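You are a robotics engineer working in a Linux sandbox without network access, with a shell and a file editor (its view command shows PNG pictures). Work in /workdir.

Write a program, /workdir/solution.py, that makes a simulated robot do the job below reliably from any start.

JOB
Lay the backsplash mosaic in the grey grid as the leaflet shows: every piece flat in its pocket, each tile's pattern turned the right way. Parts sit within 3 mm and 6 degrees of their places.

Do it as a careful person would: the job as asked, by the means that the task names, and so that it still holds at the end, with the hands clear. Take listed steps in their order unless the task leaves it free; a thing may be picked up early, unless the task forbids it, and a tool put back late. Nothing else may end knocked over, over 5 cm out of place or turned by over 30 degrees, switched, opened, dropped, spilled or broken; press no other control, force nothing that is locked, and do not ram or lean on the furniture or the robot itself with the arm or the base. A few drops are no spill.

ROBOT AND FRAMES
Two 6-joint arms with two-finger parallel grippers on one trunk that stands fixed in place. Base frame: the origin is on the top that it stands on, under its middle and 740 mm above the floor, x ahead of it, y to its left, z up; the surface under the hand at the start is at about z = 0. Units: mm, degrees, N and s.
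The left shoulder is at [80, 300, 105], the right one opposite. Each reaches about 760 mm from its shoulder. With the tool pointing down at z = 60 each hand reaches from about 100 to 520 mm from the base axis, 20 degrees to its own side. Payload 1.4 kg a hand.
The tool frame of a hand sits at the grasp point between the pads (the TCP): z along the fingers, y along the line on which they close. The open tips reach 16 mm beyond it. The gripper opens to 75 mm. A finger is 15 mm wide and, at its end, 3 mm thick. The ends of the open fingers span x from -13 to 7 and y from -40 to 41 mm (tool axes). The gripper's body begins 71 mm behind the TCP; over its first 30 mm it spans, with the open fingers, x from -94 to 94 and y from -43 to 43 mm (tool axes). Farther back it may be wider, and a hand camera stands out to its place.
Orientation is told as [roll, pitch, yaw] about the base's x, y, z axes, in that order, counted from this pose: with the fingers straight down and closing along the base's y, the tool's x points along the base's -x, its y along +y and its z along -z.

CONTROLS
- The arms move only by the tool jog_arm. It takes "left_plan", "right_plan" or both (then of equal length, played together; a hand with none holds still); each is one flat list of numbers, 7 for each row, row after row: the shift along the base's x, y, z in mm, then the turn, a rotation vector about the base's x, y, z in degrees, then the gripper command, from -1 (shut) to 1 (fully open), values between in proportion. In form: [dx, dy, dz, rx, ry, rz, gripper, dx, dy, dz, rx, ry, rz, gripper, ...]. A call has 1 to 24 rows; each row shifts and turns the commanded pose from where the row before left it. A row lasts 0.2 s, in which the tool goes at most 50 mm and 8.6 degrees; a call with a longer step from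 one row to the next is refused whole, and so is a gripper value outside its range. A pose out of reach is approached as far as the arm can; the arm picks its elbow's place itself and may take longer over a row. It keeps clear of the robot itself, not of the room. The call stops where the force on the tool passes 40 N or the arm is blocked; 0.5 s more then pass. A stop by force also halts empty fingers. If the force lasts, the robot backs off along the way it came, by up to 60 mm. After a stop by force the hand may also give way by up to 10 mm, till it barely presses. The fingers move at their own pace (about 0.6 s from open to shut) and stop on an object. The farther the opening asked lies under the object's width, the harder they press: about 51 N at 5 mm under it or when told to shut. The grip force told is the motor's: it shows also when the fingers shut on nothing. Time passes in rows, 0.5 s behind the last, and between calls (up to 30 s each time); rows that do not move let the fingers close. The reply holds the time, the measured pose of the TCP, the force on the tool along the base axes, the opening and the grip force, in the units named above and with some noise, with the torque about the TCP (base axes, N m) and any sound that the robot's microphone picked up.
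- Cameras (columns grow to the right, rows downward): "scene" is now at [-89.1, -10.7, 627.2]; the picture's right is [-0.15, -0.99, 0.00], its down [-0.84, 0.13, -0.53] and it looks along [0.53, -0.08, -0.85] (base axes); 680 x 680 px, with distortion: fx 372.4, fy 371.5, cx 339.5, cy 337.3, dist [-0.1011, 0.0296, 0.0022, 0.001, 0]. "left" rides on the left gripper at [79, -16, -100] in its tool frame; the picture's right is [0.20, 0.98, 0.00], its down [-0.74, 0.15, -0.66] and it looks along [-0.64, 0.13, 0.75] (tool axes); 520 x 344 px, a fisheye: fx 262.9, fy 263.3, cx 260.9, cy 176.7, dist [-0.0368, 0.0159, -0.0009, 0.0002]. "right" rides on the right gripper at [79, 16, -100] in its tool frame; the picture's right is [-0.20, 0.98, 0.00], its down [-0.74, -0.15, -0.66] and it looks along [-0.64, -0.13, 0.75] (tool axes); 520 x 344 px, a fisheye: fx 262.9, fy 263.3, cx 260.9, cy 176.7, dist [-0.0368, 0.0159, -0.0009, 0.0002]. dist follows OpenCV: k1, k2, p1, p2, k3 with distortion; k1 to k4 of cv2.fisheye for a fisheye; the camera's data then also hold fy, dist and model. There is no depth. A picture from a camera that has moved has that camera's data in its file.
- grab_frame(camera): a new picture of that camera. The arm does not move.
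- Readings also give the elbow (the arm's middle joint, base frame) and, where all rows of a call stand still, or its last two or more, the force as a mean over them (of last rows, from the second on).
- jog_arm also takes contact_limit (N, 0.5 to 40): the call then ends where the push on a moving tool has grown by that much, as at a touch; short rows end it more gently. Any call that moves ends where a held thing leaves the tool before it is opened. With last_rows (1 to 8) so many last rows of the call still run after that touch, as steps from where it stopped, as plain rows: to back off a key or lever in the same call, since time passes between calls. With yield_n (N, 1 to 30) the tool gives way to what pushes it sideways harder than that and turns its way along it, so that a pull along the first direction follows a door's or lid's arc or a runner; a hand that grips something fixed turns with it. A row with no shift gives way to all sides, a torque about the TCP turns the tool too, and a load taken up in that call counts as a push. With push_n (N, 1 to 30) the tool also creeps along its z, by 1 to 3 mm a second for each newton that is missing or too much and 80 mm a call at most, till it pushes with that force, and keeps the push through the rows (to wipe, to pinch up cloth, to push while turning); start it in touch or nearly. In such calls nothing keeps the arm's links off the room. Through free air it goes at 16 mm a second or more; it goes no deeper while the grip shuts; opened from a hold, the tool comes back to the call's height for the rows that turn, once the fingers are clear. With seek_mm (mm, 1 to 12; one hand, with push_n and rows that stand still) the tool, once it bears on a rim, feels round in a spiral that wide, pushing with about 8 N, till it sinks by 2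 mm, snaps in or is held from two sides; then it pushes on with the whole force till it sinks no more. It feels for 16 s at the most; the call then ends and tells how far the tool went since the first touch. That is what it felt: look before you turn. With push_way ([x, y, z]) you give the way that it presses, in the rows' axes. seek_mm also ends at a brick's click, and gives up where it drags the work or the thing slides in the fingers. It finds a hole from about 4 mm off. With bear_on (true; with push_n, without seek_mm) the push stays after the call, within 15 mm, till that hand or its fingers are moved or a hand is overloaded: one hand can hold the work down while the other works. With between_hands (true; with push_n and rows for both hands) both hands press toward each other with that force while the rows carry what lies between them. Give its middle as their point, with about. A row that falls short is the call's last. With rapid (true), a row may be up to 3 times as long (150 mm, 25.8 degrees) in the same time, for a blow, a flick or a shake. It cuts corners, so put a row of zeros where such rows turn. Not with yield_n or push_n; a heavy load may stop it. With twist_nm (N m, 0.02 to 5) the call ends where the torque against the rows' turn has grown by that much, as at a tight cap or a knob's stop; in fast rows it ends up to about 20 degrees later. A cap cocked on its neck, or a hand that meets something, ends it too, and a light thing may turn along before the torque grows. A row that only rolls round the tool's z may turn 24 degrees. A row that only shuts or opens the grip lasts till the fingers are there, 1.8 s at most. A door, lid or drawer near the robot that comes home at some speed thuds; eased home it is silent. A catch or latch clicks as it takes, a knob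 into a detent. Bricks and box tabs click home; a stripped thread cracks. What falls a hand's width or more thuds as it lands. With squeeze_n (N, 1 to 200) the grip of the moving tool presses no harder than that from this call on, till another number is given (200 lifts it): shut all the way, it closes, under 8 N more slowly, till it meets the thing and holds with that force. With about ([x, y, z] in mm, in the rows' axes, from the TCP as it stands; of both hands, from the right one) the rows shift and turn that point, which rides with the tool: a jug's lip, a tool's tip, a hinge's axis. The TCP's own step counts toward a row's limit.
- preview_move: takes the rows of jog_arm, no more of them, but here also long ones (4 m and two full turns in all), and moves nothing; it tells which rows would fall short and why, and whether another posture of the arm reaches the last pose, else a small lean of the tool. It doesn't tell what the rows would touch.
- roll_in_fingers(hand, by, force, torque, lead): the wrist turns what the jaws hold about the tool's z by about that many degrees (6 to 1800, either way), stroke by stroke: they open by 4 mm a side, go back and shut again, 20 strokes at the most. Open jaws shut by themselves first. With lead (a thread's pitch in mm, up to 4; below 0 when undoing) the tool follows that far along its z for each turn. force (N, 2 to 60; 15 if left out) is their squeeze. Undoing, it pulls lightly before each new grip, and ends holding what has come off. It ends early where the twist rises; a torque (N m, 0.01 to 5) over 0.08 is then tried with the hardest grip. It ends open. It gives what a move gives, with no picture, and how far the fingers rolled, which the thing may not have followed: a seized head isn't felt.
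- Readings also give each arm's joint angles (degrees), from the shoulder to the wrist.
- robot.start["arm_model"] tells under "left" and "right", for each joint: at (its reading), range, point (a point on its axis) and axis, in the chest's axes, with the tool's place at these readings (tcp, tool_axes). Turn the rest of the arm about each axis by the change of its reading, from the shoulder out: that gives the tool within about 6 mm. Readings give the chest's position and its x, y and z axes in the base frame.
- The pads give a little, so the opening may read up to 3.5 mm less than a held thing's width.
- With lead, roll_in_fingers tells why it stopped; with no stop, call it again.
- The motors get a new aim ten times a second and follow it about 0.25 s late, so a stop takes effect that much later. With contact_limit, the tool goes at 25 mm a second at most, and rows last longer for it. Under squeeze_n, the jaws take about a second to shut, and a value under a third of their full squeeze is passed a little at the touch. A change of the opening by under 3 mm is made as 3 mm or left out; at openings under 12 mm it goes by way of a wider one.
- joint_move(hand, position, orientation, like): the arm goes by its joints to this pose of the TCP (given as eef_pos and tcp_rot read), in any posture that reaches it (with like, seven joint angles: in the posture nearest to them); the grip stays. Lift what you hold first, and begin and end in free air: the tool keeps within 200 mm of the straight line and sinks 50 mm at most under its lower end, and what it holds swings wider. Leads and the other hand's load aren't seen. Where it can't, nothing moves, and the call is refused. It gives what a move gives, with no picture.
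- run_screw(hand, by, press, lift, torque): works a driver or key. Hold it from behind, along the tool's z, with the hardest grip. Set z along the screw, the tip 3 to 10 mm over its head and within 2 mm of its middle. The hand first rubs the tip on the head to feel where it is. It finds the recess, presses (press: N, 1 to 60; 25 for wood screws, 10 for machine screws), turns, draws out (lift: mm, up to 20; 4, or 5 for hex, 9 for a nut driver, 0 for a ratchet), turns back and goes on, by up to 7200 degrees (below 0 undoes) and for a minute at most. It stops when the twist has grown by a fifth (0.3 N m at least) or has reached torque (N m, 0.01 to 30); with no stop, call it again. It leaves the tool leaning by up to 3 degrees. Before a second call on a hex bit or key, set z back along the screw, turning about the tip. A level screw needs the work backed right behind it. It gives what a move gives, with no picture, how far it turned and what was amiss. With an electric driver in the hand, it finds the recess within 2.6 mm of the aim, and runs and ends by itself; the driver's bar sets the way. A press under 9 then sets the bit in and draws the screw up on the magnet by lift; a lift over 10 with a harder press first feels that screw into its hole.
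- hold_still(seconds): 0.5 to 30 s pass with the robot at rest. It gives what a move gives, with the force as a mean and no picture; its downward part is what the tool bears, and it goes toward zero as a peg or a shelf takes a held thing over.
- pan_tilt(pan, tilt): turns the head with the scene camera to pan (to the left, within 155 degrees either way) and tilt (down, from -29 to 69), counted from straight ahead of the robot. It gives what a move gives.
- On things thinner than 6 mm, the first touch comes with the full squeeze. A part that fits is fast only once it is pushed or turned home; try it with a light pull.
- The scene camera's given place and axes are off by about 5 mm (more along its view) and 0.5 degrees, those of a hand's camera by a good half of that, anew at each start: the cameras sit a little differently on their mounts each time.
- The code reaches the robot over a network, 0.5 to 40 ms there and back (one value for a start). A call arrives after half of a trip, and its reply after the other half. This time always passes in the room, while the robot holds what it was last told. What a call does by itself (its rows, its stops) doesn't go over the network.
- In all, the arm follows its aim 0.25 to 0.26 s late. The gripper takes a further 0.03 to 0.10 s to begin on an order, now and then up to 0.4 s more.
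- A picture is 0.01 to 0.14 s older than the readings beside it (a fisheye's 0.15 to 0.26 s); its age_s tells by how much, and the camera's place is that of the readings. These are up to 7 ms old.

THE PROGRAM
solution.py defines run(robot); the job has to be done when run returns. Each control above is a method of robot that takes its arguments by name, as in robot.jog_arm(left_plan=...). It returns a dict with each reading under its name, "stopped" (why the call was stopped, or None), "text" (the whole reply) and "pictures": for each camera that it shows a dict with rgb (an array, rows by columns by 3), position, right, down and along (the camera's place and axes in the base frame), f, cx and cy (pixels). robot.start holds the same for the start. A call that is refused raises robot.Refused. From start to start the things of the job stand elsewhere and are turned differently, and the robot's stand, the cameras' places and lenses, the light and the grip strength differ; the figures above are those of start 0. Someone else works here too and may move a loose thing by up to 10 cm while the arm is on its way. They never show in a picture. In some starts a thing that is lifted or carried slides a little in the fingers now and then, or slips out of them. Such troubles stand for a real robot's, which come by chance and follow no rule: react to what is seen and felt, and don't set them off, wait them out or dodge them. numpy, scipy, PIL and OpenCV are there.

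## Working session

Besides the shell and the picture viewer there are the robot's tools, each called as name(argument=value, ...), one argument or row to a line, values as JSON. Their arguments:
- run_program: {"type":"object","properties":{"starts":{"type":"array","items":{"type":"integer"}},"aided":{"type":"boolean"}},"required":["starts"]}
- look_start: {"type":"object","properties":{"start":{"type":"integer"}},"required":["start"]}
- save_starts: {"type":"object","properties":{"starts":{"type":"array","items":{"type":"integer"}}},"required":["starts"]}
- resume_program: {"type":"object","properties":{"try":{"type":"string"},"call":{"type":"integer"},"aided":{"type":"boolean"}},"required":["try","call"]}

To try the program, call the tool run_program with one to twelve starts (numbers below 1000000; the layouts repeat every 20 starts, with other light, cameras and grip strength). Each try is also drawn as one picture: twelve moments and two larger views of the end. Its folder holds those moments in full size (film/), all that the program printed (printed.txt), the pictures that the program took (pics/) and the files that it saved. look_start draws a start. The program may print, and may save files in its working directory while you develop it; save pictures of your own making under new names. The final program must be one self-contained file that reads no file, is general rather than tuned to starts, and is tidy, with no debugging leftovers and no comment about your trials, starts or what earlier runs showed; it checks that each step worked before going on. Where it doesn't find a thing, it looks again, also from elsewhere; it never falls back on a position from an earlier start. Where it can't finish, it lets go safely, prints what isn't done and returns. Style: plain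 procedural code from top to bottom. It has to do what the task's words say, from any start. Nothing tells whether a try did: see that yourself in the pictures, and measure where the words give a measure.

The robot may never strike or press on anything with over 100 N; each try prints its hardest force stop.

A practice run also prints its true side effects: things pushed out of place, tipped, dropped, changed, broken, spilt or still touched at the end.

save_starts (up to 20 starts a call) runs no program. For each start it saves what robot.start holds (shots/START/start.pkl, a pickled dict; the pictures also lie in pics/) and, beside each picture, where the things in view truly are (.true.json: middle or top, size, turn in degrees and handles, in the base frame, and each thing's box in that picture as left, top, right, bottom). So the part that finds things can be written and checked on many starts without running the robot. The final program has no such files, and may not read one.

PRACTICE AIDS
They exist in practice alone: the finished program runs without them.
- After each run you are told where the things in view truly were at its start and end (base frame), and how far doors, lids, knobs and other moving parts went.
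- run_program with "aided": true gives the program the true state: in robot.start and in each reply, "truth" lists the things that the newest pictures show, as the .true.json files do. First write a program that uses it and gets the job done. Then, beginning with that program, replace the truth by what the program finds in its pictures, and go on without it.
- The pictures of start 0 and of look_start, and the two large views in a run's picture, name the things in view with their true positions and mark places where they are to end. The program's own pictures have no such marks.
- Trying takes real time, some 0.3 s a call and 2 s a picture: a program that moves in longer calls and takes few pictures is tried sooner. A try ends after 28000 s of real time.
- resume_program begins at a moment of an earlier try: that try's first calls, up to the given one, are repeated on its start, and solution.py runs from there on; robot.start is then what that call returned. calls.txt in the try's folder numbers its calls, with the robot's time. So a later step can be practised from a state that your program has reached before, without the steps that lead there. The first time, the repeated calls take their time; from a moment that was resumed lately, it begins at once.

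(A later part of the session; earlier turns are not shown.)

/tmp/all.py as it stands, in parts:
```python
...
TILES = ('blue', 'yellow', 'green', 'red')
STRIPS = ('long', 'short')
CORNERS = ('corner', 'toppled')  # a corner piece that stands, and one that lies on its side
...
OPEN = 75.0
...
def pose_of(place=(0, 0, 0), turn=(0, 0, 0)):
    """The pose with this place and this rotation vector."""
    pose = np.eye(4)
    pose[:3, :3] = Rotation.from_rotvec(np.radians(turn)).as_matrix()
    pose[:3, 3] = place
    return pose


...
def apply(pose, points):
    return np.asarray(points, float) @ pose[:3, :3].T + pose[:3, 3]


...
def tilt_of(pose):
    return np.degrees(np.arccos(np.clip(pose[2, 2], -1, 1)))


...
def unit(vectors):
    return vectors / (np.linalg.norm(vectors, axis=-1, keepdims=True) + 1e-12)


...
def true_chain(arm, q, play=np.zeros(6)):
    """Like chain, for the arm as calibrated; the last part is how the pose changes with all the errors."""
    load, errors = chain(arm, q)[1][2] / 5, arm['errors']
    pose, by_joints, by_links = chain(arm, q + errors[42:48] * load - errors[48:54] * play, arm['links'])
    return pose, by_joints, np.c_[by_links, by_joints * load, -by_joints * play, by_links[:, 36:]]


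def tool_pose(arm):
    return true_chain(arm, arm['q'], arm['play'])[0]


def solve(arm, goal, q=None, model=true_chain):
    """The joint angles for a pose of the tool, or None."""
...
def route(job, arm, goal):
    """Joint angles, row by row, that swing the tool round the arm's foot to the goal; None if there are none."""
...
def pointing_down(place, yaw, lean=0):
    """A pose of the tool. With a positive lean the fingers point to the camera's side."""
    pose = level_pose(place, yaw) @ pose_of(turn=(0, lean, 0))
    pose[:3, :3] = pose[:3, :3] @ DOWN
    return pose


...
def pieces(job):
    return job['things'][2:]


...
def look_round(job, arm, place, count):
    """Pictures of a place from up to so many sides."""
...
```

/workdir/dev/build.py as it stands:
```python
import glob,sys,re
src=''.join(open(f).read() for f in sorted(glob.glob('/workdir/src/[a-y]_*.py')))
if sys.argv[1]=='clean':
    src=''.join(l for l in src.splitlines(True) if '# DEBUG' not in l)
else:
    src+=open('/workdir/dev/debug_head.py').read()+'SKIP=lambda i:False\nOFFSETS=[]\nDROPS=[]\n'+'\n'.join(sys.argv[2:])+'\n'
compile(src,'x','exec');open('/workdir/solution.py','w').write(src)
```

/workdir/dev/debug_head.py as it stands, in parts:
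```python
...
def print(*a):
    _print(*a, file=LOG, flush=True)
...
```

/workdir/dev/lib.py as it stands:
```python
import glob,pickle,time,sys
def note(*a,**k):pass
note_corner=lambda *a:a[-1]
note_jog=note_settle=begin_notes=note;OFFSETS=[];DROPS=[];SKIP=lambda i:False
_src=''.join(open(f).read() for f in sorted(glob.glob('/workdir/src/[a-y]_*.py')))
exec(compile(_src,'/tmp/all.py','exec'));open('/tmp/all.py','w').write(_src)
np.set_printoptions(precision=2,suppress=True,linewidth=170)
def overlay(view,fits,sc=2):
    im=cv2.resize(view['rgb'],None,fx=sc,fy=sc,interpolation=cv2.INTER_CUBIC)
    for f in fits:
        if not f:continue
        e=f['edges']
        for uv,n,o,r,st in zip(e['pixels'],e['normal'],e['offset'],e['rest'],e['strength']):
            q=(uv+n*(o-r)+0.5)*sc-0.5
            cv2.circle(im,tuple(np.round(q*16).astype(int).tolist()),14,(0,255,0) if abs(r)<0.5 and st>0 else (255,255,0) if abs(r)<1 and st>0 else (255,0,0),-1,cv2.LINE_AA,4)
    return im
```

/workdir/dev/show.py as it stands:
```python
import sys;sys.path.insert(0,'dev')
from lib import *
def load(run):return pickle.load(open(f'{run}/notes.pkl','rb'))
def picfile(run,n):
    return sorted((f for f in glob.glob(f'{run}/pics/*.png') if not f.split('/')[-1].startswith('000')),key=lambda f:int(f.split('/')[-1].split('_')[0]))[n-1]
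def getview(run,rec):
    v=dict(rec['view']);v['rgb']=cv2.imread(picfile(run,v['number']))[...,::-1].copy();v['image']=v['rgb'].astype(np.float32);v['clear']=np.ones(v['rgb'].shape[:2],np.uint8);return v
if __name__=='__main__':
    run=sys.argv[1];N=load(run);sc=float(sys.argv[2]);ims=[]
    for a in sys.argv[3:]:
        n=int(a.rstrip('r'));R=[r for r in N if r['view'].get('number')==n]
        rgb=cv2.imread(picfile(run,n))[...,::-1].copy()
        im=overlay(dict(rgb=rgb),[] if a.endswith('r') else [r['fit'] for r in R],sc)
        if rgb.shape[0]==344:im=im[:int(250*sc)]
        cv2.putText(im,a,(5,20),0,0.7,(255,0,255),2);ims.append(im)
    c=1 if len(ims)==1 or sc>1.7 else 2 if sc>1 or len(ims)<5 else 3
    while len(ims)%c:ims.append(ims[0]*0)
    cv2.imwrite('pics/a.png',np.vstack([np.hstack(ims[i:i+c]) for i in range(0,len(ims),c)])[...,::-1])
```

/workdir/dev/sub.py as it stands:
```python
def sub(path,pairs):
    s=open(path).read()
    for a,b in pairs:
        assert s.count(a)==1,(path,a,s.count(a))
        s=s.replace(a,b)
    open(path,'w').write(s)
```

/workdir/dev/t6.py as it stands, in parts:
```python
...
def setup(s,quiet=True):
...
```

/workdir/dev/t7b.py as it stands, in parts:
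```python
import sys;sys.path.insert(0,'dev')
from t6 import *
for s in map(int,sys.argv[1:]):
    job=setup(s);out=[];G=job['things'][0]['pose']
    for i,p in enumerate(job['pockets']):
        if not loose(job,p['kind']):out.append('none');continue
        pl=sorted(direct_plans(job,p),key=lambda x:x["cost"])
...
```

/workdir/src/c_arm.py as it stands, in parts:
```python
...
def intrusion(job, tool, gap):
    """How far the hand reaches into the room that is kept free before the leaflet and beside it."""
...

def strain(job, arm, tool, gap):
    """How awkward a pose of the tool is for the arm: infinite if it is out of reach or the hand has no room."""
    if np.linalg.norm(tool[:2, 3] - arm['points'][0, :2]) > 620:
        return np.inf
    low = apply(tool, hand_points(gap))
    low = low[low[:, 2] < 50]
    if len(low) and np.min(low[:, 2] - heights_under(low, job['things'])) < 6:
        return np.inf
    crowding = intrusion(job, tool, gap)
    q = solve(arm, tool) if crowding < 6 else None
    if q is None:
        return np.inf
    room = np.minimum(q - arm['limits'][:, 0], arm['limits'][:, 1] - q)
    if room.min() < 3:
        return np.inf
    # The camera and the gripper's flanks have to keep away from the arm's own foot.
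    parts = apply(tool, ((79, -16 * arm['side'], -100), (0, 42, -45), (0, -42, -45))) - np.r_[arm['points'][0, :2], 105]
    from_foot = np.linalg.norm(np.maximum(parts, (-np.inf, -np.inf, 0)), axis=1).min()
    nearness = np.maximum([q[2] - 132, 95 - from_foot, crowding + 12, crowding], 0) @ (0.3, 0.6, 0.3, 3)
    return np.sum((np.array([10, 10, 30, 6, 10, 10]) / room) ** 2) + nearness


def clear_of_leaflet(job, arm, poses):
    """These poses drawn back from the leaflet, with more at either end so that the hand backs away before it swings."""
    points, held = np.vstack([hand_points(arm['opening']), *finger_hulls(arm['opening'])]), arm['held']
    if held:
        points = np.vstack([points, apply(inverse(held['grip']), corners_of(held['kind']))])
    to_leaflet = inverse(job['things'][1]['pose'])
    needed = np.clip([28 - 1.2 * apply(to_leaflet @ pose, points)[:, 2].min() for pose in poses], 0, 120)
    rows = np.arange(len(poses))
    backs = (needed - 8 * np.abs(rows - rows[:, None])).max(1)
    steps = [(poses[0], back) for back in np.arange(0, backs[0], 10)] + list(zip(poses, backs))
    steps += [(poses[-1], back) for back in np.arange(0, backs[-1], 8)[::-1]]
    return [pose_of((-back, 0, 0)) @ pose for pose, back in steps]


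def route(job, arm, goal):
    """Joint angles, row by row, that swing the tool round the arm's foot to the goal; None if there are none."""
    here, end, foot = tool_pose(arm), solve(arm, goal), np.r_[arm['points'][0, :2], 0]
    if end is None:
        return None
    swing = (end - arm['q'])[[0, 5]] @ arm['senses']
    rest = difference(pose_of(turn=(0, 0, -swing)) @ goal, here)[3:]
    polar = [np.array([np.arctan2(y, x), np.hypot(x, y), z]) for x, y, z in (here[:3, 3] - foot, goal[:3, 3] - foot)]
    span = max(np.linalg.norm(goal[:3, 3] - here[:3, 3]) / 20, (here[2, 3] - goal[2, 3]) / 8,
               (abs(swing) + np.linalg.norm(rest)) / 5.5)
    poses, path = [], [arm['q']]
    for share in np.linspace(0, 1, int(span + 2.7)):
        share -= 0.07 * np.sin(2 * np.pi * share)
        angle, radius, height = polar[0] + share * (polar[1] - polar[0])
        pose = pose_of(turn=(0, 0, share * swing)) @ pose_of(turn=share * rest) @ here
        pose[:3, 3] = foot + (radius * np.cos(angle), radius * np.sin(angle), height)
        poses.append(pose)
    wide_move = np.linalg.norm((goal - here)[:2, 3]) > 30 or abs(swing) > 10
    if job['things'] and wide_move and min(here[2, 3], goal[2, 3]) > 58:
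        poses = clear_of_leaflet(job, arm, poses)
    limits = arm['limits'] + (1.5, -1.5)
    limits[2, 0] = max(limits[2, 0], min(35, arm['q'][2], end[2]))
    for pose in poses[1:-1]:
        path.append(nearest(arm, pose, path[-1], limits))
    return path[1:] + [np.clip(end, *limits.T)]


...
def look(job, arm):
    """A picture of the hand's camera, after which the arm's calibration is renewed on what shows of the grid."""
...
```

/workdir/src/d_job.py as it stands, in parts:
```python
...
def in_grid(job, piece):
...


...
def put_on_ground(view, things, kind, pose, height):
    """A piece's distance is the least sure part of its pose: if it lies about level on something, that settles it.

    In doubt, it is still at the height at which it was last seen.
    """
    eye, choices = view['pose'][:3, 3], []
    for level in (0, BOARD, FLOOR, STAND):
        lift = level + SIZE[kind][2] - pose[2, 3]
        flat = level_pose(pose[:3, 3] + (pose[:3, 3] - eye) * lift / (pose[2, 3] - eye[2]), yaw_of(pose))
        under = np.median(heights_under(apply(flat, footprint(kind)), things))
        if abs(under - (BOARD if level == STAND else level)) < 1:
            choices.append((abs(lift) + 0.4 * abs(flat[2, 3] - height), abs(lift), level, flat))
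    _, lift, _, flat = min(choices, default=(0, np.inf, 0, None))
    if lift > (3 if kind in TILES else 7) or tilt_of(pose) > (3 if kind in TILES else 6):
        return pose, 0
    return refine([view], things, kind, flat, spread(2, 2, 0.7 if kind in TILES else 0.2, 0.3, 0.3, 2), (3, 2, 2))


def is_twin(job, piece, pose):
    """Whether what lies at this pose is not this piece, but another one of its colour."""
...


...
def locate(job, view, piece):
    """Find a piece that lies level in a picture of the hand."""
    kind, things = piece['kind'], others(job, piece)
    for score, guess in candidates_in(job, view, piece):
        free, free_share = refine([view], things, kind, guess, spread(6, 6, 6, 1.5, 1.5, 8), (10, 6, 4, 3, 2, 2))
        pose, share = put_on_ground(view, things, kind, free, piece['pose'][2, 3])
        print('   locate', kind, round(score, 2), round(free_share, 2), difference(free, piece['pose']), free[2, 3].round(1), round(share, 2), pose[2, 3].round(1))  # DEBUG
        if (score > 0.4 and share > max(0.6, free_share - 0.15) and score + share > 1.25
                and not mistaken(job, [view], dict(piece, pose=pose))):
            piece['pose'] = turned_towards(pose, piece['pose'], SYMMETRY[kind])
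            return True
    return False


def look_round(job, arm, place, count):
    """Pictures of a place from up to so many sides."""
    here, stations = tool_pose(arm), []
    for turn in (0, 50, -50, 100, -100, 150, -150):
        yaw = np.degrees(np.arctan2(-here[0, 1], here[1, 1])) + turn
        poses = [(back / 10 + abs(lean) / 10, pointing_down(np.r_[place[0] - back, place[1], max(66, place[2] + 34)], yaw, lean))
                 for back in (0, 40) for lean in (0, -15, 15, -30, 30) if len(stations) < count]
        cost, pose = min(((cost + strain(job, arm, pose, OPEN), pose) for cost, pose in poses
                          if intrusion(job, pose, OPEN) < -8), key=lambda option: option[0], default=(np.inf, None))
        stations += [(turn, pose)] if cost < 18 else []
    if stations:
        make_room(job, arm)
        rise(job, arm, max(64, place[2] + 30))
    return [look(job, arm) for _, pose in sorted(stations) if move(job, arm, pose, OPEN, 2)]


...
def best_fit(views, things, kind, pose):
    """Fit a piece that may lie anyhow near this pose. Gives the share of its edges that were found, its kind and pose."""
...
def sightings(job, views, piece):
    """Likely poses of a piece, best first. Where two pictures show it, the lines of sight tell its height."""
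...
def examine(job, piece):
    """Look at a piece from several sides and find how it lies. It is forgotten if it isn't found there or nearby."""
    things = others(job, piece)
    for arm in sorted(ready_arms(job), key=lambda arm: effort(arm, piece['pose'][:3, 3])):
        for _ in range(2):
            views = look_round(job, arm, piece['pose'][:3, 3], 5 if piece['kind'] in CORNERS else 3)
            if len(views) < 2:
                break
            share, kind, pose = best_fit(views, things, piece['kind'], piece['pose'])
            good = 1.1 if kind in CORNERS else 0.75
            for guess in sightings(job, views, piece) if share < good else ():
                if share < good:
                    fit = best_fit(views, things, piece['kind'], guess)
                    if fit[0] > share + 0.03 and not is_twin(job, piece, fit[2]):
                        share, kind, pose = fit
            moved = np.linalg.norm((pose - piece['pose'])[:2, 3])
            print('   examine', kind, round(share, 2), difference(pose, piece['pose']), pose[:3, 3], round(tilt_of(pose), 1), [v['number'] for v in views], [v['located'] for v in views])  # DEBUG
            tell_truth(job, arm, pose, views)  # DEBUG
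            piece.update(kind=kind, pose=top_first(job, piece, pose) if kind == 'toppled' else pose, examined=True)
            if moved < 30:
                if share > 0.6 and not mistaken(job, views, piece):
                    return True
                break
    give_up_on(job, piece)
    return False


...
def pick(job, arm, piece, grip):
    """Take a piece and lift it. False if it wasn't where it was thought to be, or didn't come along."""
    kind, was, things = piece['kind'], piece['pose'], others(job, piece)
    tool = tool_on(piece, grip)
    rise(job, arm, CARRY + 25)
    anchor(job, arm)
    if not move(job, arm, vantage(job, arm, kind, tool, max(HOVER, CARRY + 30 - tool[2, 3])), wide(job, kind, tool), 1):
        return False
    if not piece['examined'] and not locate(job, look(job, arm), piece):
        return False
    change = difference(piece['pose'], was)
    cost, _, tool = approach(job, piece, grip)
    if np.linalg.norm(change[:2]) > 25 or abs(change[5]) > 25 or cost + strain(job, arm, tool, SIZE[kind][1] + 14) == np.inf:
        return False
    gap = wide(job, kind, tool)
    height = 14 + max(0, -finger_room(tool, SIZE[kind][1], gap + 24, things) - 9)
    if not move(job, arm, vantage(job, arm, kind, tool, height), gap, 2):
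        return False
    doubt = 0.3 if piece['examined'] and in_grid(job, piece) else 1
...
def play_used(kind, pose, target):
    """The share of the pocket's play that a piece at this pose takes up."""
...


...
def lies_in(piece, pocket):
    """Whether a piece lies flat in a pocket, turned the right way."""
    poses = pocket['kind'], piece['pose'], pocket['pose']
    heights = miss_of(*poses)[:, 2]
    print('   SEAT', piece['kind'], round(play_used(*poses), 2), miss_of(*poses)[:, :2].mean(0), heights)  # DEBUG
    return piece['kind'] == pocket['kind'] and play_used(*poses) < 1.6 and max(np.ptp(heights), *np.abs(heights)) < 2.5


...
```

```bash
cd /workdir && cat > dev/again.py <<'EOF'
import sys,re
# print the log blocks of attempts that did not seat their piece
for run in sys.argv[1:]:
    L=[l.rstrip() for l in open(run+'/log.txt') if 'settle' not in l and not l.startswith('     #')]
    idx=[i for i,l in enumerate(L) if re.match(r'\w+ piece at|NO PLAN|verify',l)]+[len(L)]
    for a,b in zip(idx,idx[1:]):
        if L[a].startswith('verify'):
            if b-a>2:print(run[-11:],' | '.join(re.sub(' +',' ',l.replace('np.float64',''))[:110] for l in L[a:b] if 'STOP' not in l and 'TRUTH' not in l))
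            continue
        if b<len(L) and L[b].split(') ')[0]==L[a].split(') ')[0] and 'relay' not in L[a] or any('rubbed' in l for l in L[a:b]):
            print(run[-11:]);print('\n'.join(re.sub(' +',' ',l.replace('np.float64',''))[:135] for l in L[a:b]))
EOF
python3 dev/again.py runs/021*
```

```text
021_start44
yellow piece at (-52, 26) ('right', 0, 180, 6.6) [ 342. -428.] t 575.4 # 91
 locate yellow 0.95 0.85 [ 4.06 -4.28 -3.26 -0.14 -1.15 -0.11] 25.7 0 25.7
 locate yellow 0.69 0.44 [ 18.82 6.26 4.18 -0.4 0.17 134.77] 33.2 0 33.2
 locate yellow 0.64 0.5 [ 9. 14.28 9.63 0.52 0.07 -135.17] 38.6 0 38.6
 examine yellow 0.82 [ 3.27 -3.63 -1.08 -0.36 -0.28 -0.18] [ 345.21 -431.45 27.92] 0.5 [93, 94, 95] [False, True, True]
 TRUTH yellow tile [350.0, -435.0, 24.0] 179.0 0 [19.0, 29.0]
 SEAT yellow 245.76 [295.87 117.33] [1.88 2.19 1.65 1.95]
021_start44
yellow piece at (-52, 26) ('right', 0, 90, 6.7) [ 174. -431.] t 593.5 # 95
 locate yellow 0.92 0.79 [ 0.66 4.16 5.91 -1.23 -0.38 2.23] 34.9 0 34.9
 locate yellow 0.63 0.41 [ 22.18 7.17 0.72 0.13 -0.01 137.27] 29.7 0.45 29.0
 locate yellow 0.47 0.41 [114.33 -52.59 3.1 -0.03 -0.2 45.19] 32.1 0 32.1
 examine yellow 0.97 [ 1.49 -1.22 -1.16 -0.06 0.44 2.11] [ 175.42 -431.92 27.84] 0.4 [97, 98, 99] [False, False, True]
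 TRUTH yellow tile [180.0, -435.0, 24.0] -178.0 0 [19.0, 29.0]
 SEAT yellow 244.77 [295.45 -52.59] [1.64 1.68 2.01 2.05]
021_start44
long piece at (88, 0) ('right', 0, 0, 7.8) [ 242. -555.] t 1046.4 # 154
 locate long 0.74 0.99 [39.21 -1.72 -2.32 -0. -0.58 0.48] 31.7 0.96 33.9
 faults [(0.0)] [0.29]
 examine long 0.89 [ 1.73 0.28 -0.86 -0.62 0.07 0.07] [ 281.44 -556.26 33.08] 0.7 [156, 157, 158] [False, False, True]
 TRUTH long border strip [285.0, -560.0, 27.0] 0.0 0 [19.0, 34.0]
 faults [(0.2), (0.2), (0.2)] [0.25 0.26 0.21]
 SEAT long 360.03 [-394.45 87.17] [2.63 2.46 1.71 1.54]
021_start44
long piece at (-88, 0) ('left', -7, 0, 5.5) [276. 231.] t 1117.2 # 165
 locate long 0.7 0.89 [-3.16 9.55 1.57 0.06 0.26 0.17] 35.6 0.91 34.1
 faults [(0.0)] [0.38]
 close 0.88 [-1.69 -0.06 0.06 -0.04 -0.04 -0.34] [272.15 240.75 34.15] 0.3
 hand True 0.63 [-3.72 -0.45 1.32 0.11 1.08 0.35] gap 15.2
 slid? 0.98 [-2.4 -0.07 9.11 -0.12 7.25 -0.11]
 hand False 1.0 [-0.25 0.1 0.08 0.01 -0.32 -0.01] gap 15.2
 hand False 0.98 [-0.39 0.16 -0.03 0.09 -0.47 0.04] gap 15.2
 servo [0.73 0.64] [0.77 1.15] [5.71 5.7 6.49 6.49] 5
 hand False 0.93 [-0.41 0.2 -0.07 0.08 -0.51 0.02] gap 15.2
 servo [-0.21 0.28] [0.24 0.66] [3.91 3.87 3.82 3.77] 5
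 STOP None ["right hand out of reach, approached as far as the arm can: row 11 (row 11: the arm would meet the robot's body; short by 6
 examine long 0.94 [-0.38 -1.31 0.68 0.61 1.23 0.32] [ 190.24 -163.71 31.68] 1.4 [172, 173] [True, True]
 TRUTH long border strip [197.0, -166.0, 24.0] -90.0 0 [16.0, 31.0]
 faults [(0.2), (1.0)] [0.26 0.46]
 SEAT long 0.86 [-1.15 0.71] [-0.59 -0.25 1.63 1.97]
021_start44 verify corner piece at (88, 114) 0.55 |  examine corner 0.98 [ 0.34 0.42 -0.17 0.03 0.02 -1.24] [366.25 -47.51 34.83] 0.0 [249, 250, 251, 252, 253] [T |  SEAT corner 0.22 [0.18 0.04] [-0.17 -0.16 -0.17 -0.16]
021_start44 verify corner piece at (88, -114) 0.63 |  examine corner 1.14 [-0.04 -0.25 -0.01 0.01 -0.03 0.79] [ 367.22 -275.83 34.99] 0.0 [256, 257, 258, 259, 260] |  SEAT corner 0.17 [ 0.06 -0.29] [-0.01 -0.01 -0.01 -0. ]
021_start45
yellow piece at (-52, -26) ('right', 0, 90, 3.3) [ 230. -386.] t 708.0 # 99
 locate yellow 0.91 0.69 [ 1.09 2.01 4.24 -3.05 -1.34 2.64] 33.2 0 33.2
 locate yellow 0.66 0.37 [ 22.67 6.73 2.55 0.27 -0. 137.27] 31.6 0.4 29.0
 locate yellow 0.41 0.34 [114.65 -57.52 2.36 0.21 0.26 50.16] 31.4 0.43 28.9
 examine yellow 0.97 [ 1.17 -1.44 0.22 -0.66 -0.19 2.17] [ 231.32 -386.97 29.22] 0.7 [101, 102, 103] [False, False, False]
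 TRUTH yellow tile [230.0, -385.0, 24.0] -178.0 0 [19.0, 29.0]
 SEAT yellow 208.95 [ -52.79 -243.72] [3.02 3.57 2.87 3.43]
021_start45 verify corner piece at (88, 114) 0.57 |  examine corner 1.0 [-0.11 -0.08 -0.2 -0. 0. -0. ] [422.65 -3.38 34.8 ] 0.0 [221, 222, 223, 224, 225] [True, T |  SEAT corner 0.39 [-0.1 -0.72] [-0.2 -0.2 -0.2 -0.2]
021_start45 verify corner piece at (88, -114) 0.5 |  examine corner 1.19 [ 0.2 0.07 -0.19 -0.01 0.01 -1.38] [ 424.38 -230.8 34.81] 0.0 [228, 229, 230, 231, 232] [ |  SEAT corner 0.47 [ 0.8 -0.15] [-0.19 -0.19 -0.19 -0.2 ]
021_start45 verify corner piece at (-88, -114) 0.7 |  examine corner 1.12 [ 0.24 -0.16 -0.2 -0.01 0.02 0.2 ] [ 248.16 -231.65 34.8 ] 0.0 [233, 234, 235, 236] [True |  SEAT corner 0.29 [ 0.57 -0.35] [-0.19 -0.19 -0.2 -0.2 ]
021_start46
long piece at (88, 0) ('right', 0, 0, 6.0) [ 287. -518.] t 995.4 # 145
 locate long 0.77 0.97 [ 0.5 -0.08 1.12 -0.06 0.35 -0.05] 35.1 0.98 34.1
 faults [(0.0)] [0.28]
 close 0.94 [ 0.22 0.55 0.13 0.01 -0.39 -0.21] [ 287.7 -518.03 34.18] 0.5
 STOP stopped in row 9 (right hand): the held thing left the tool; the commanded pose is now the [] [ 45.9 10.81 -14.5 3.9 -0.24 -10.34
 FALLEN [ 372.09 -390.05 61.17] 0.0
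 examine long 0.88 [-28.76 -35.79 -6.01 -3.03 -1.32 -22.49] [ 343.33 -425.84 27.99] 3.3 [148, 149, 150] [False, True, True]
 TRUTH long border strip [342.0, -418.0, 20.0] 12.0 0 [12.0, 27.0]
 examine long 0.92 [ 0.92 -0.25 -0.49 1.29 0.55 -0.07] [ 344.25 -426.09 27.51] 1.9 [151, 152, 153] [False, True, True]
 TRUTH long border strip [342.0, -418.0, 20.0] 12.0 0 [12.0, 27.0]
 faults [(0.0), (0.2), (0.0)] [0.21 0.18 0.17]
 SEAT long 281.15 [-304.06 30.72] [-2.81 -3.34 -3.63 -4.16]
021_start46 verify corner piece at (88, 114) 0.43 |  examine corner 1.01 [-0.05 0.15 -0.2 -0.02 -0.02 -1.15] [376.21 -8.06 34.8 ] 0.0 [241, 242, 243, 244, 245] [T |  SEAT corner 0.34 [0.31 0.54] [-0.2 -0.2 -0.19 -0.19]
021_start46 verify corner piece at (88, -114) 0.55 |  examine corner 1.04 [ 0.3 0.16 -0.2 -0.01 0.03 -0.14] [ 374.94 -236.49 34.8 ] 0.0 [248, 249, 250, 251, 252] [ |  SEAT corner 0.25 [-0.49 0.11] [-0.19 -0.19 -0.2 -0.2 ]
021_start46 verify corner piece at (-88, -114) 0.65 |  examine corner 1.14 [ 0.39 -0.23 -0.19 -0.01 0.04 2.91] [ 199.63 -236.16 34.81] 0.0 [253, 254] [True, True] |  SEAT corner 0.18 [0.2 0.06] [-0.18 -0.18 -0.19 -0.19]
021_start47 verify corner piece at (88, 114) 0.54 |  examine corner 1.17 [ 0.03 0.09 -0.19 -0.01 -0.02 -1. ] [382.48 -1.3 34.81] 0.0 [234, 235, 236, 237, 238] [Tr |  SEAT corner 0.28 [0.27 0.47] [-0.19 -0.2 -0.19 -0.19]
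021_start47 verify corner piece at (88, -114) 0.58 |  examine corner 1.33 [-0.05 0.28 -0.2 0.02 -0.02 0.9 ] [ 381.74 -229.22 34.8 ] 0.0 [241, 242, 243, 244, 245] [ |  SEAT corner 0.27 [0.58 0.55] [-0.2 -0.19 -0.2 -0.19]
021_start48 verify corner piece at (88, 114) 0.53 |  examine corner 1.05 [-0.3 0.47 -0.19 0.01 -0.04 -2.71] [428.28 -5.37 34.81] 0.0 [227, 228, 229, 230, 231] [Tr |  SEAT corner 0.29 [-0.48 -0.17] [-0.2 -0.2 -0.19 -0.19]
021_start48 verify corner piece at (88, -114) 0.51 |  examine corner 1.21 [ 0.16 0. -0.2 -0.02 0. 3.01] [ 427.94 -233.88 34.8 ] 0.0 [234, 235, 236, 237, 238] [True |  SEAT corner 0.43 [ 0.62 -0.7 ] [-0.19 -0.2 -0.19 -0.2 ]
021_start48 verify corner piece at (-88, 114) 0.67 |  examine corner 1.21 [ 0.47 0.09 -0.2 -0.02 0.02 1.42] [253.44 -4.08 34.8 ] 0.0 [239, 240, 241, 242, 243] [Tru |  SEAT corner 0.42 [ 0.65 -0.01] [-0.19 -0.2 -0.2 -0.2 ]
021_start51
blue piece at (52, 78) ('right', 0, 180, 12.5) [187. 112.] t 136.4 # 16
 locate blue 0.9 1.0 [ 1.41 -1.09 -3.91 -0.39 -0.03 2.39] 25.1 0 25.1
 locate blue 0.52 0.29 [ 4.7 25.82 1.95 0.03 -0.17 -114.87] 31.0 0.28 29.0
 locate blue 0.51 0.4 [ 23.21 9.45 1.1 0.5 0.87 128.16] 30.1 0.4 29.0
 examine blue 0.55 [-0.45 0.89 0.51 -2.21 0.06 2.89] [186.36 113.09 29.51] 2.2 [18, 19, 20] [False, False, True]
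 TRUTH blue tile [180.0, 105.0, 24.0] -177.0 0 [19.0, 29.0]
 examine blue 0.55 [ 0.31 -1.18 -1.65 0.63 1.47 -0.42] [186.68 111.91 27.87] 2.2 [21, 22, 23] [False, False, True]
 TRUTH blue tile [180.0, 105.0, 24.0] -177.0 0 [19.0, 29.0]
 survey blue 0.82 [187. 112.] 180
021_start51
blue piece at (52, 78) ('right', 0, 180, 12.4) [187. 112.] t 256.0 # 24
 locate blue 0.9 1.0 [ 1.86 -0.82 -3.85 -0.61 -0.03 2.28] 25.1 0 25.1
 locate blue 0.52 0.26 [ 5.7 26.26 2.99 0.09 -0.2 -113.57] 32.0 0.21 29.0
 locate blue 0.51 0.46 [ 20.09 10.93 7.26 -0.78 0.1 128.25] 36.3 0 36.3
 examine blue 0.6 [ 0.32 -1.93 -0.95 2.34 0.39 2.26] [187.13 110.27 28.05] 2.4 [26, 27, 28] [False, False, True]
 TRUTH blue tile [180.0, 105.0, 24.0] -177.0 0 [19.0, 29.0]
 SEAT blue 136.56 [ 155.76 -190.3 ] [2.9 0.93 3.19 1.22]
021_start51
yellow piece at (-52, -26) ('right', 0, 90, 4.0) [ 187. -424.] t 794.7 # 111
 locate yellow 0.93 0.71 [ 1.1 -0.15 4.74 -2.93 -0.49 2.07] 33.7 0 33.7
 locate yellow 0.66 0.58 [ 21.7 5.2 2.77 0.95 -0.35 136.59] 31.8 0.53 29.0
 locate yellow 0.54 0.57 [ 10.42 14.69 1.17 -0.26 -0.12 -132.81] 30.2 0.54 29.1
 examine yellow 0.95 [ 1.69 -4.42 -0.27 0.47 -0.09 2.07] [ 188.61 -428.23 28.73] 0.5 [113, 114, 115] [False, False, True]
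 TRUTH yellow tile [180.0, -435.0, 24.0] -178.0 0 [19.0, 29.0]
 SEAT yellow 209.49 [ -52.3 -244.52] [2.97 2.58 2.89 2.49]
021_start51
long piece at (88, 0) ('right', 0, 0, 7.2) [ 252. -550.] t 1172.9 # 159
 locate long 0.79 1.0 [42.69 -2.17 -0.32 0.25 0.17 0.34] 33.7 1.0 34.0
 faults [(0.0)] [0.24]
 examine long 0.98 [-0.14 -0.35 -0.24 -1.56 -0.21 -0.04] [ 294.01 -552.61 33.72] 1.6 [161, 162, 163] [False, False, True]
 TRUTH long border strip [285.0, -560.0, 27.0] 0.0 0 [19.0, 34.0]
 faults [(0.2), (0.2), (0.2)] [0.24 0.25 0.22]
 SEAT long 361.2 [-395.8 87.4] [2.96 2.53 2.93 2.49]
021_start51
long piece at (-88, 0) ('left', -7, 0, 4.9) [290. 236.] t 1243.1 # 170
 locate long 0.83 1.0 [-0.86 0.41 -0.04 -0.05 0.01 0.14] 34.0 1.0 34.0
 faults [(0.0)] [0.38]
 close 0.99 [ 0.6 1.05 0.12 -0.01 -0.61 0.07] [289.84 237.36 34.11] 0.6
 hand True 0.74 [ 1.61 -0.63 0.91 -0. 1.39 0.35] gap 15.2
 slid? 0.89 [ 1.61 -0.63 0.91 -0. 1.39 0.35]
 hand False 0.72 [ 0.13 0.13 0.23 -0. 0.33 -0.02] gap 15.2
 hand False 0.8 [0.09 0.08 0.36 0.01 0.5 0.02] gap 15.2
 servo [-0.28 0.29] [0.3 0.51] [5.04 5.04 4.72 4.72] 5
 STOP None ["right hand out of reach, approached as far as the arm can: row 10 (row 10: the arm would meet the robot's body; short by 5
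 examine long 0.97 [-0.4 -0.92 0.61 0.66 1.39 0.1 ] [ 203.47 -158.48 31.61] 1.5 [176, 177] [True, True]
 TRUTH long border strip [197.0, -165.0, 24.0] -90.0 0 [16.0, 31.0]
 faults [(0.2), (1.0)] [0.28 0.49]
 SEAT long 0.54 [-0.74 0.76] [-0.78 -0.39 1.61 2. ]
021_start51 verify corner piece at (88, 114) 0.62 |  examine corner 0.87 [-0.51 -0.08 0.01 0.01 -0.03 -2.54] [379.32 -43.31 35.01] 0.0 [252, 253, 254, 255, 256] [ |  SEAT corner 0.35 [-0.1 -0.43] [0.01 0.01 0.02 0.02]
021_start51 verify corner piece at (88, -114) 0.48 |  examine corner 1.0 [ 0.22 0.18 -0.19 -0.04 0.02 -1.02] [ 380.1 -271.63 34.81] 0.0 [259, 260, 261, 262, 263] [ |  SEAT corner 0.5 [-0.22 -0.77] [-0.18 -0.2 -0.19 -0.2 ]
021_start51 verify corner piece at (-88, -114) 0.63 |  examine corner 1.12 [ 0.46 -0.02 -0.17 0.02 0.03 1.36] [ 204.39 -271.13 34.83] 0.0 [264, 265] [True, True] |  SEAT corner 0.27 [0.07 0.43] [-0.17 -0.16 -0.18 -0.17]
021_start52 verify corner piece at (88, 114) 0.56 |  examine corner 1.11 [-0.17 0.02 -0.19 -0.02 -0.03 -1.6 ] [440.14 -12.36 34.81] 0.0 [223, 224, 225, 226, 227]  |  SEAT corner 0.38 [ 0.64 -0.64] [-0.2 -0.2 -0.19 -0.19]
021_start52 verify corner piece at (88, -114) 0.6 |  examine corner 1.25 [-0.18 0.17 -0.19 -0. 0.01 0.54] [ 437.59 -239.85 34.81] 0.0 [230, 231, 232, 233, 234] [T |  SEAT corner 0.1 [-0.19 -0.13] [-0.18 -0.19 -0.19 -0.19]
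021_start54 verify long piece at (-88, 0) 0.99 |  SEAT long 0.79 [ 1.09 -0.61] [ 1.87 0.47 0.72 -0.68] |  examine long 0.97 [-0.14 0.19 0.02 0.06 -1.92 0. ] [ 197.55 -105.23 31.02] 1.9 [233, 234, 235] [True, True, T |  faults [(0.2), (0.2), (0.2)] [0.35 0.1 0.1 ] |  SEAT long 0.4 [ 0.55 -0.02] [ 0.2 -0.34 0.4 -0.13]
021_start54 verify corner piece at (88, 114) 0.47 |  examine corner 1.02 [-0.26 -0.03 -0.2 0.02 -0. -0.07] [373.78 8.71 34.8 ] 0.0 [236, 237, 238, 239, 240] [True |  SEAT corner 0.13 [0.03 0.06] [-0.2 -0.19 -0.2 -0.19]
021_start54 verify corner piece at (88, -114) 0.53 |  examine corner 1.19 [-0. 0.09 -0.2 -0.01 -0.01 0.79] [ 374.88 -219.18 34.8 ] 0.0 [243, 244, 245, 246, 247] [T |  SEAT corner 0.31 [0.57 0.15] [-0.2 -0.2 -0.19 -0.2 ]
021_start54 verify corner piece at (-88, 114) 0.68 |  examine corner 0.91 [ 0.33 0.09 -0.2 0. 0.03 0.81] [198.44 7.81 34.8 ] 0.0 [248, 249, 250, 251, 252] [True, T |  SEAT corner 0.35 [ 0.67 -0.42] [-0.19 -0.19 -0.2 -0.2 ]
021_start54 verify corner piece at (-88, -114) 0.65 |  examine corner 0.94 [-0.02 0.1 -0.19 0.05 0.03 -1.08] [ 198.85 -219.44 34.81] 0.1 [253, 254, 255, 256, 257] [ |  SEAT corner 0.32 [0.52 0.34] [-0.19 -0.18 -0.2 -0.19]
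```

```bash
cd /workdir && OMP_NUM_THREADS=1 python3 dev/show.py runs/021_start51 1 18 19 20 21 22 23 && grep -v settle runs/021_start51/log.txt | sed -n '/t 136.4/,/t 256.0/p' | grep "#" | cut -c1-120; grep "blue piece at (52, 78)" runs/021_start51/log.txt
```

```text
blue piece at (52, 78) ('right', 0, 180, 12.5)  [187. 112.] t 136.4 # 16
     #17 grid (0.86, 282) [ 0.03 -1.45  3.79  0.83  0.27  0.18]
     #18 grid None None
     #18 grid None None
     #19 grid (0.88, 29) [ 4.63  0.93 -1.03  0.14 -0.5   0.42]
     #19 grid (0.88, 29) [ 5.03  0.79 -1.06  0.14 -0.27  0.34]
     #20 grid (0.77, 167) [ 1.94  3.08  0.51  0.17 -0.32  0.37]
     #21 grid None None
     #21 grid None None
     #22 grid (0.86, 49) [-0.13  3.62 -0.22  0.4   0.11 -0.02]
     #22 grid (0.89, 54) [ 0.09  1.36 -2.11  0.78  0.06 -0.18]
     #23 grid (0.91, 222) [-0.44  0.55 -0.24  0.16  0.    0.04]
     #24 head (0.89, 293) [-2.62 -0.93  2.66  0.1  -0.07  0.09]
blue piece at (52, 78) ('right', 0, 180, 12.4)  [187. 112.] t 256.0 # 24
blue piece at (52, 78) ('right', 0, 180, 12.5)  [187. 112.] t 136.4 # 16
blue piece at (52, 78) ('right', 0, 180, 12.4)  [187. 112.] t 256.0 # 24
blue piece at (52, 78) ('right', 0, 180, 12.1)  [185.  32.] t 350.0 # 28
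verify blue piece at (52, 78) 0.93
```

View /workdir/pics/a.png

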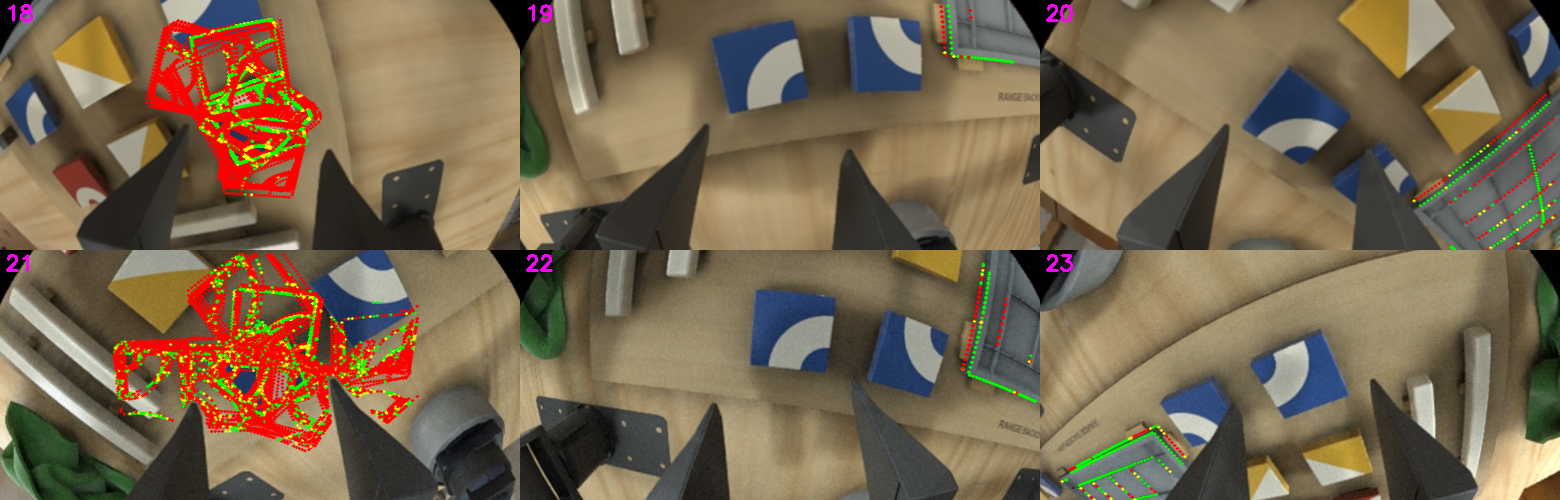

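```bash
cd /workdir && cat > dev/exam.py <<'EOF'
import sys,re,numpy as np
R={}
for run in sys.argv[1:]:
    for l in open(run+'/log.txt'):
        m=re.match(r'\s*examine (\w+) ([\d.-]+) \[(.*?)\] \[(.*?)\] ([\d.]+) \[(.*?)\] \[(.*?)\]',l)
        if m:
            k='cube' if m[1] in('corner','toppled') else 'strip' if m[1] in('long','short') else 'tile'
            R.setdefault(k,[]).append((float(m[2]),run[-11:],m[1],re.sub(' +',' ',m[4]),m[5],m[6],m[7].replace('True','T').replace('False','F').replace(', ','')))
for k,v in R.items():
    print(k,len(v),np.percentile([x[0] for x in v],[5,25,50]))
    for x in sorted(v)[:10]:print('  ',*x)
EOF
python3 dev/exam.py runs/020* runs/021*
```

```text
tile 158 [0.86 0.91 0.93]
   0.55 021_start51 blue 186.36 113.09 29.51 2.2 18, 19, 20 FFT
   0.55 021_start51 blue 186.68 111.91 27.87 2.2 21, 22, 23 FFT
   0.6 021_start51 blue 187.13 110.27 28.05 2.4 26, 27, 28 FFT
   0.82 021_start44 yellow  345.21 -431.45 27.92 0.5 93, 94, 95 FTT
   0.82 021_start51 blue  344.02 -234.92 26.22 1.0 58, 59, 60 TTT
   0.86 /020_start2 blue 391.67 -26.33 27.2  0.6 38, 39, 40 TTT
   0.86 /020_start2 yellow 319.38 165.05 29.36 0.5 108, 109, 110 TTT
   0.86 /020_start3 blue 334.25 -40.92 26.67 2.2 26, 27, 28 TTT
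   0.86 021_start52 blue  402.57 -203.41 25.88 0.1 47, 48, 49 TTT
   0.87 021_start44 blue 329.95 -83.99 27.34 0.7 23, 24, 25 TTT
strip 69 [0.788 0.94  0.98 ]
   0.65 /020_start3 long  184.19 -145.47 25.25 24.5 164, 165, 166 TTT
   0.76 /020_start3 long  184.84 -147.52 24.18 16.3 170, 171, 172 TTT
   0.78 /020_start3 long  182.51 -146.72 32.25 51.9 182, 183, 184 TTT
   0.78 /020_start3 long 179.27 -68.93 26.93 40.7 154, 155, 156 TTT
   0.8 /020_start3 long  184.32 -147.17 25.04 23.2 176, 177, 178 TTT
   0.88 021_start46 long  343.33 -425.84 27.99 3.3 148, 149, 150 FTT
   0.89 021_start44 long  281.44 -556.26 33.08 0.7 156, 157, 158 FFT
   0.9 /020_start3 long  180.62 -145.06 26.03 56.4 187, 188 TT
   0.91 020_start10 long  243.32 -119.12 33.05 1.3 151, 152, 153 TTT
   0.91 020_start10 short  329.31 -461.39 34.29 3.1 125, 126, 127 FTT
cube 144 [0.963 1.12  1.23 ]
   0.79 021_start51 corner 379.83 -43.22 34.89 0.0 212, 213, 214, 215, 216 TTTTT
   0.87 021_start51 corner 379.32 -43.31 35.01 0.0 252, 253, 254, 255, 256 TTTTT
   0.9 020_start10 toppled 467.56 15.23 30.13 6.5 198, 199, 200, 201, 202 TTTTT
   0.91 021_start54 corner 198.44 7.81 34.8  0.0 248, 249, 250, 251, 252 TTTTT
   0.94 021_start54 corner  198.85 -219.44 34.81 0.1 253, 254, 255, 256, 257 TTTTT
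   0.95 020_start10 corner  242.23 -230.44 35.  0.0 300, 301, 302, 303, 304 TTTTT
   0.96 020_start10 corner 421.36 -4.01 34.93 0.0 221, 222, 223, 224, 225 TTTTT
   0.96 021_start48 corner 428.59 -5.84 34.8  0.0 183, 184, 185, 186, 187 TTTTT
   0.98 020_start10 toppled 529.42 91.83 15.22 0.0 178, 179, 180 TFF
   0.98 021_start44 corner 366.25 -47.51 34.83 0.0 249, 250, 251, 252, 253 TTTTT
```

```bash
cd /workdir && for s in 1 3 2 0; do OMP_NUM_THREADS=1 timeout 280 python3 dev/t7b.py $s; done > /tmp/before.txt; cat > /tmp/e3.py <<'EOF'
import sys;sys.path.insert(0,'dev')
from sub import sub
sub('src/c_arm.py',[
('''def strain(job, arm, tool, gap):''','''def foot_room(arm, tool):
    """How much room the camera and the gripper's flanks and slides have to spare from the arm's own foot."""
    parts = ((79, -16 * arm['side'], -100), (0, 42, -45), (0, -42, -45), (-100, 40, -60), (-100, -40, -60))
    parts = apply(tool, parts) - np.r_[arm['points'][0, :2], 105]
    return np.linalg.norm(np.maximum(parts, (-np.inf, -np.inf, 0)), axis=1).min() - 95


def strain(job, arm, tool, gap):'''),
('''    # The camera and the gripper's flanks have to keep away from the arm's own foot.
    parts = apply(tool, ((79, -16 * arm['side'], -100), (0, 42, -45), (0, -42, -45))) - np.r_[arm['points'][0, :2], 105]
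    from_foot = np.linalg.norm(np.maximum(parts, (-np.inf, -np.inf, 0)), axis=1).min()
    nearness = np.maximum([q[2] - 132, 95 - from_foot, crowding + 12, crowding], 0) @ (0.3, 0.6, 0.3, 3)
''','''    nearness = np.maximum([q[2] - 132, -foot_room(arm, tool), crowding + 12, crowding], 0) @ (0.3, 0.6, 0.3, 3)
'''),
('''    if job['things'] and wide_move and min(here[2, 3], goal[2, 3]) > 58:
        poses = clear_of_leaflet(job, arm, poses)
''','''    if job['things'] and wide_move and min(here[2, 3], goal[2, 3]) > 58:
        poses = clear_of_leaflet(job, arm, clear_of_foot(arm, poses))
'''),
('''def clear_of_leaflet(job, arm, poses):''','''def clear_of_foot(arm, poses):
    """These poses pushed outward where the hand would pass the arm's foot more closely than at either end."""
    rooms, rows = np.array([foot_room(arm, pose) for pose in poses]), np.arange(len(poses))
    outs = (1.2 * (min(15, rooms[0], rooms[-1]) - rooms) - 6 * np.abs(rows - rows[:, None])).max(1)
    ways = unit(np.array([pose[:3, 3] - arm['points'][0] for pose in poses]) * (1, 1, 0))
    return [pose_of(max(0, out) * way) @ pose for pose, out, way in zip(poses, outs, ways)]


def clear_of_leaflet(job, arm, poses):'''),
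])
sub('src/d_job.py',[
('''                          if intrusion(job, pose, OPEN) < -8), key''','''                          if intrusion(job, pose, OPEN) < -8 and foot_room(arm, pose) > 8), key'''),
('''    if lift > (3 if kind in TILES else 7) or tilt_of(pose) > (3 if kind in TILES else 6):
        return pose, 0
''','''    if lift > 7 or tilt_of(pose) > 6:
        return pose, 0
'''),
('''        print('   locate', kind''','''        # Far from the grid the arm's own height is unsure, and a tile is large enough to tell its distance.
        if kind in TILES and tilt_of(free) < 3 and free_share > share + 0.15:
            pose, share = free, free_share
        print('   locate', kind'''),
('''            for guess in sightings(job, views, piece) if share < good else ():
                if share < good:
                    fit = best_fit(views, things, piece['kind'], guess)
                    if fit[0] > share + 0.03 and not is_twin(job, piece, fit[2]):
''','''            trials = [(views, guess, 0.03) for guess in sightings(job, views, piece)] if share < good else []
            # Far from the grid the pictures may disagree, so that one alone tells more.
            trials += [([view], piece['pose'], 0.2) for view in views if kind not in CORNERS and not view['located']]
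            for pictures, guess, doubt in trials:
                if share < good:
                    fit = best_fit(pictures, things, piece['kind'], guess)
                    if fit[0] > share + doubt and not is_twin(job, piece, fit[2]):
'''),
('''    if not piece['examined'] and not locate(job, look(job, arm), piece):
        return False
''','''    if not piece['examined'] or not (kind in CORNERS or in_grid(job, piece) or tilt_of(was) > 3):
        if not locate(job, look(job, arm), piece) and not piece['examined']:
            return False
'''),
('''    return piece['kind'] == pocket['kind'] and play_used(*poses) < 1.6 and max(np.ptp(heights), *np.abs(heights)) < 2.5
''','''    flat = max(np.ptp(heights), *np.abs(heights)) < (3.2 if pocket['kind'] in STRIPS else 2.5)
    return piece['kind'] == pocket['kind'] and flat and play_used(*poses) < 1.6
'''),
])
EOF
python3 /tmp/e3.py; for s in 1 3 2 0; do OMP_NUM_THREADS=1 timeout 280 python3 dev/t7b.py $s; done > /tmp/after.txt; cat /tmp/before.txt; echo; cat /tmp/after.txt
```

```text
1 none none l0:3(.,.) none l-22:22(.,.) none r0:37(-18,.) r0:28(.,.) l0:19(.,.) r14:12(.,.)
3 l0:3(.,.) none l-14:20(.,.) none l-7:46(-17,.) r-7:36(-8,.) l0:28(-19,.) r7:21(-1,.)
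2 l0:3(.,.) none l-22:18(.,.) none l-30:88(0,.) r-22:52(.,.) l-22:34(-7,.) r-14:17(-5,.)
0 l0:2(.,.) none l-7:6(.,.) none l0:34(-19,.) r0:26(-15,.) l0:19(.,.) r7:12(-6,.)

1 none none l0:3(.,.) none l-22:22(.,.) none r0:37(-18,.) r0:28(.,.) l0:19(.,.) r14:12(.,.)
3 l0:3(.,.) none l-14:20(.,.) none l-7:46(-17,.) r-7:36(-8,.) l0:28(-19,.) r7:21(-1,.)
2 l0:3(.,.) none l-22:18(.,.) none l-30:88(0,.) r-22:52(.,.) l-22:34(-7,.) r-14:17(-5,.)
0 l0:2(.,.) none l-7:6(.,.) none l0:34(-19,.) r0:26(-15,.) l0:19(.,.) r7:12(-6,.)
```

```bash
cd /workdir && cat > dev/u2.py <<'EOF'
import sys;sys.path.insert(0,'dev')
from t6 import *
for s in map(int,sys.argv[1:]):
    job=setup(s);G=job['things'][0]['pose']
    places=[p['pose'][:3,3] for p in job['pockets'] if p['pose'][0,3]<G[0,3]-40 and p['pose'][1,3]<G[1,3]+10]+[p['pose'][:3,3] for p in pieces(job) if p['pose'][0,3]<G[0,3]-80 and p['pose'][1,3]<G[1,3]]
    for place in places:
        out=[]
        for arm in job['arms'][::-1]:
            for yaw in (-90,-45,0,45,90):
                st=[pointing_down((*place[:2],70),yaw,l) for l in(0,-15,15,30,-30)];st=min(st,key=lambda p:strain(job,arm,p,OPEN))
                if strain(job,arm,st,OPEN)>40:out.append('-');continue
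                arm['q']=solve(arm,st);worst=[99]
                def mv(job,arm,pose,*a):
                    path=route(job,arm,pose);worst[0]=min(worst[0],min(foot_room(arm,true_chain(arm,q)[0]) for q in path)-min(0,foot_room(arm,tool_pose(arm))));arm['q']=path[-1];return True
                lib.move=mv;lib.look=lambda *a:0;lib.rise=lib.make_room=lambda *a:0
                n=len(look_round(job,arm,place,5));out.append('%d(%.0f)'%(n,worst[0]))
            out.append('|')
        print(s,place[:2].round(),*out,flush=True)
EOF
OMP_NUM_THREADS=1 timeout 560 python3 dev/u2.py 1 & OMP_NUM_THREADS=1 timeout 560 python3 dev/u2.py 3; wait
```

```text
1 [ 228. -188.] 5(9) 5(23) 5(14) 5(41) 5(41) | 4(99) 4(99) - 4(99) - |
3 [ 232. -145.] 5(43) 5(34) 5(68) 5(68) 5(68) | 5(99) 5(99) 5(99) 5(99) - |
1 [ 228. -240.] 5(20) 5(20) 5(20) 5(12) 5(20) | 3(99) 3(99) - 3(99) - |
3 [ 232. -197.] 5(38) 5(27) 5(18) 5(39) 5(39) | 4(99) 4(99) - 4(99) - |
3 [ 196. -119.] - 5(63) 5(63) 5(63) 5(28) | 5(99) 5(99) 5(99) 5(99) - |
1 [ 192. -162.] 5(5) 5(31) 5(31) 5(31) 5(31) | 5(99) 5(99) 5(99) 5(99) - |
1 [ 192. -276.] 3(2) 3(16) 3(13) 3(9) 3(8) | - - - - - |
3 [ 196. -233.] 5(8) 4(16) 4(17) 4(16) 5(14) | 3(99) 3(99) - 3(99) - |
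3 [ 181. -309.] 2(1) 3(9) 3(10) 3(8) 3(0) | - - - - - |
```

```bash
cd /workdir && python3 dev/build.py debug
```

```text
(no output)
```

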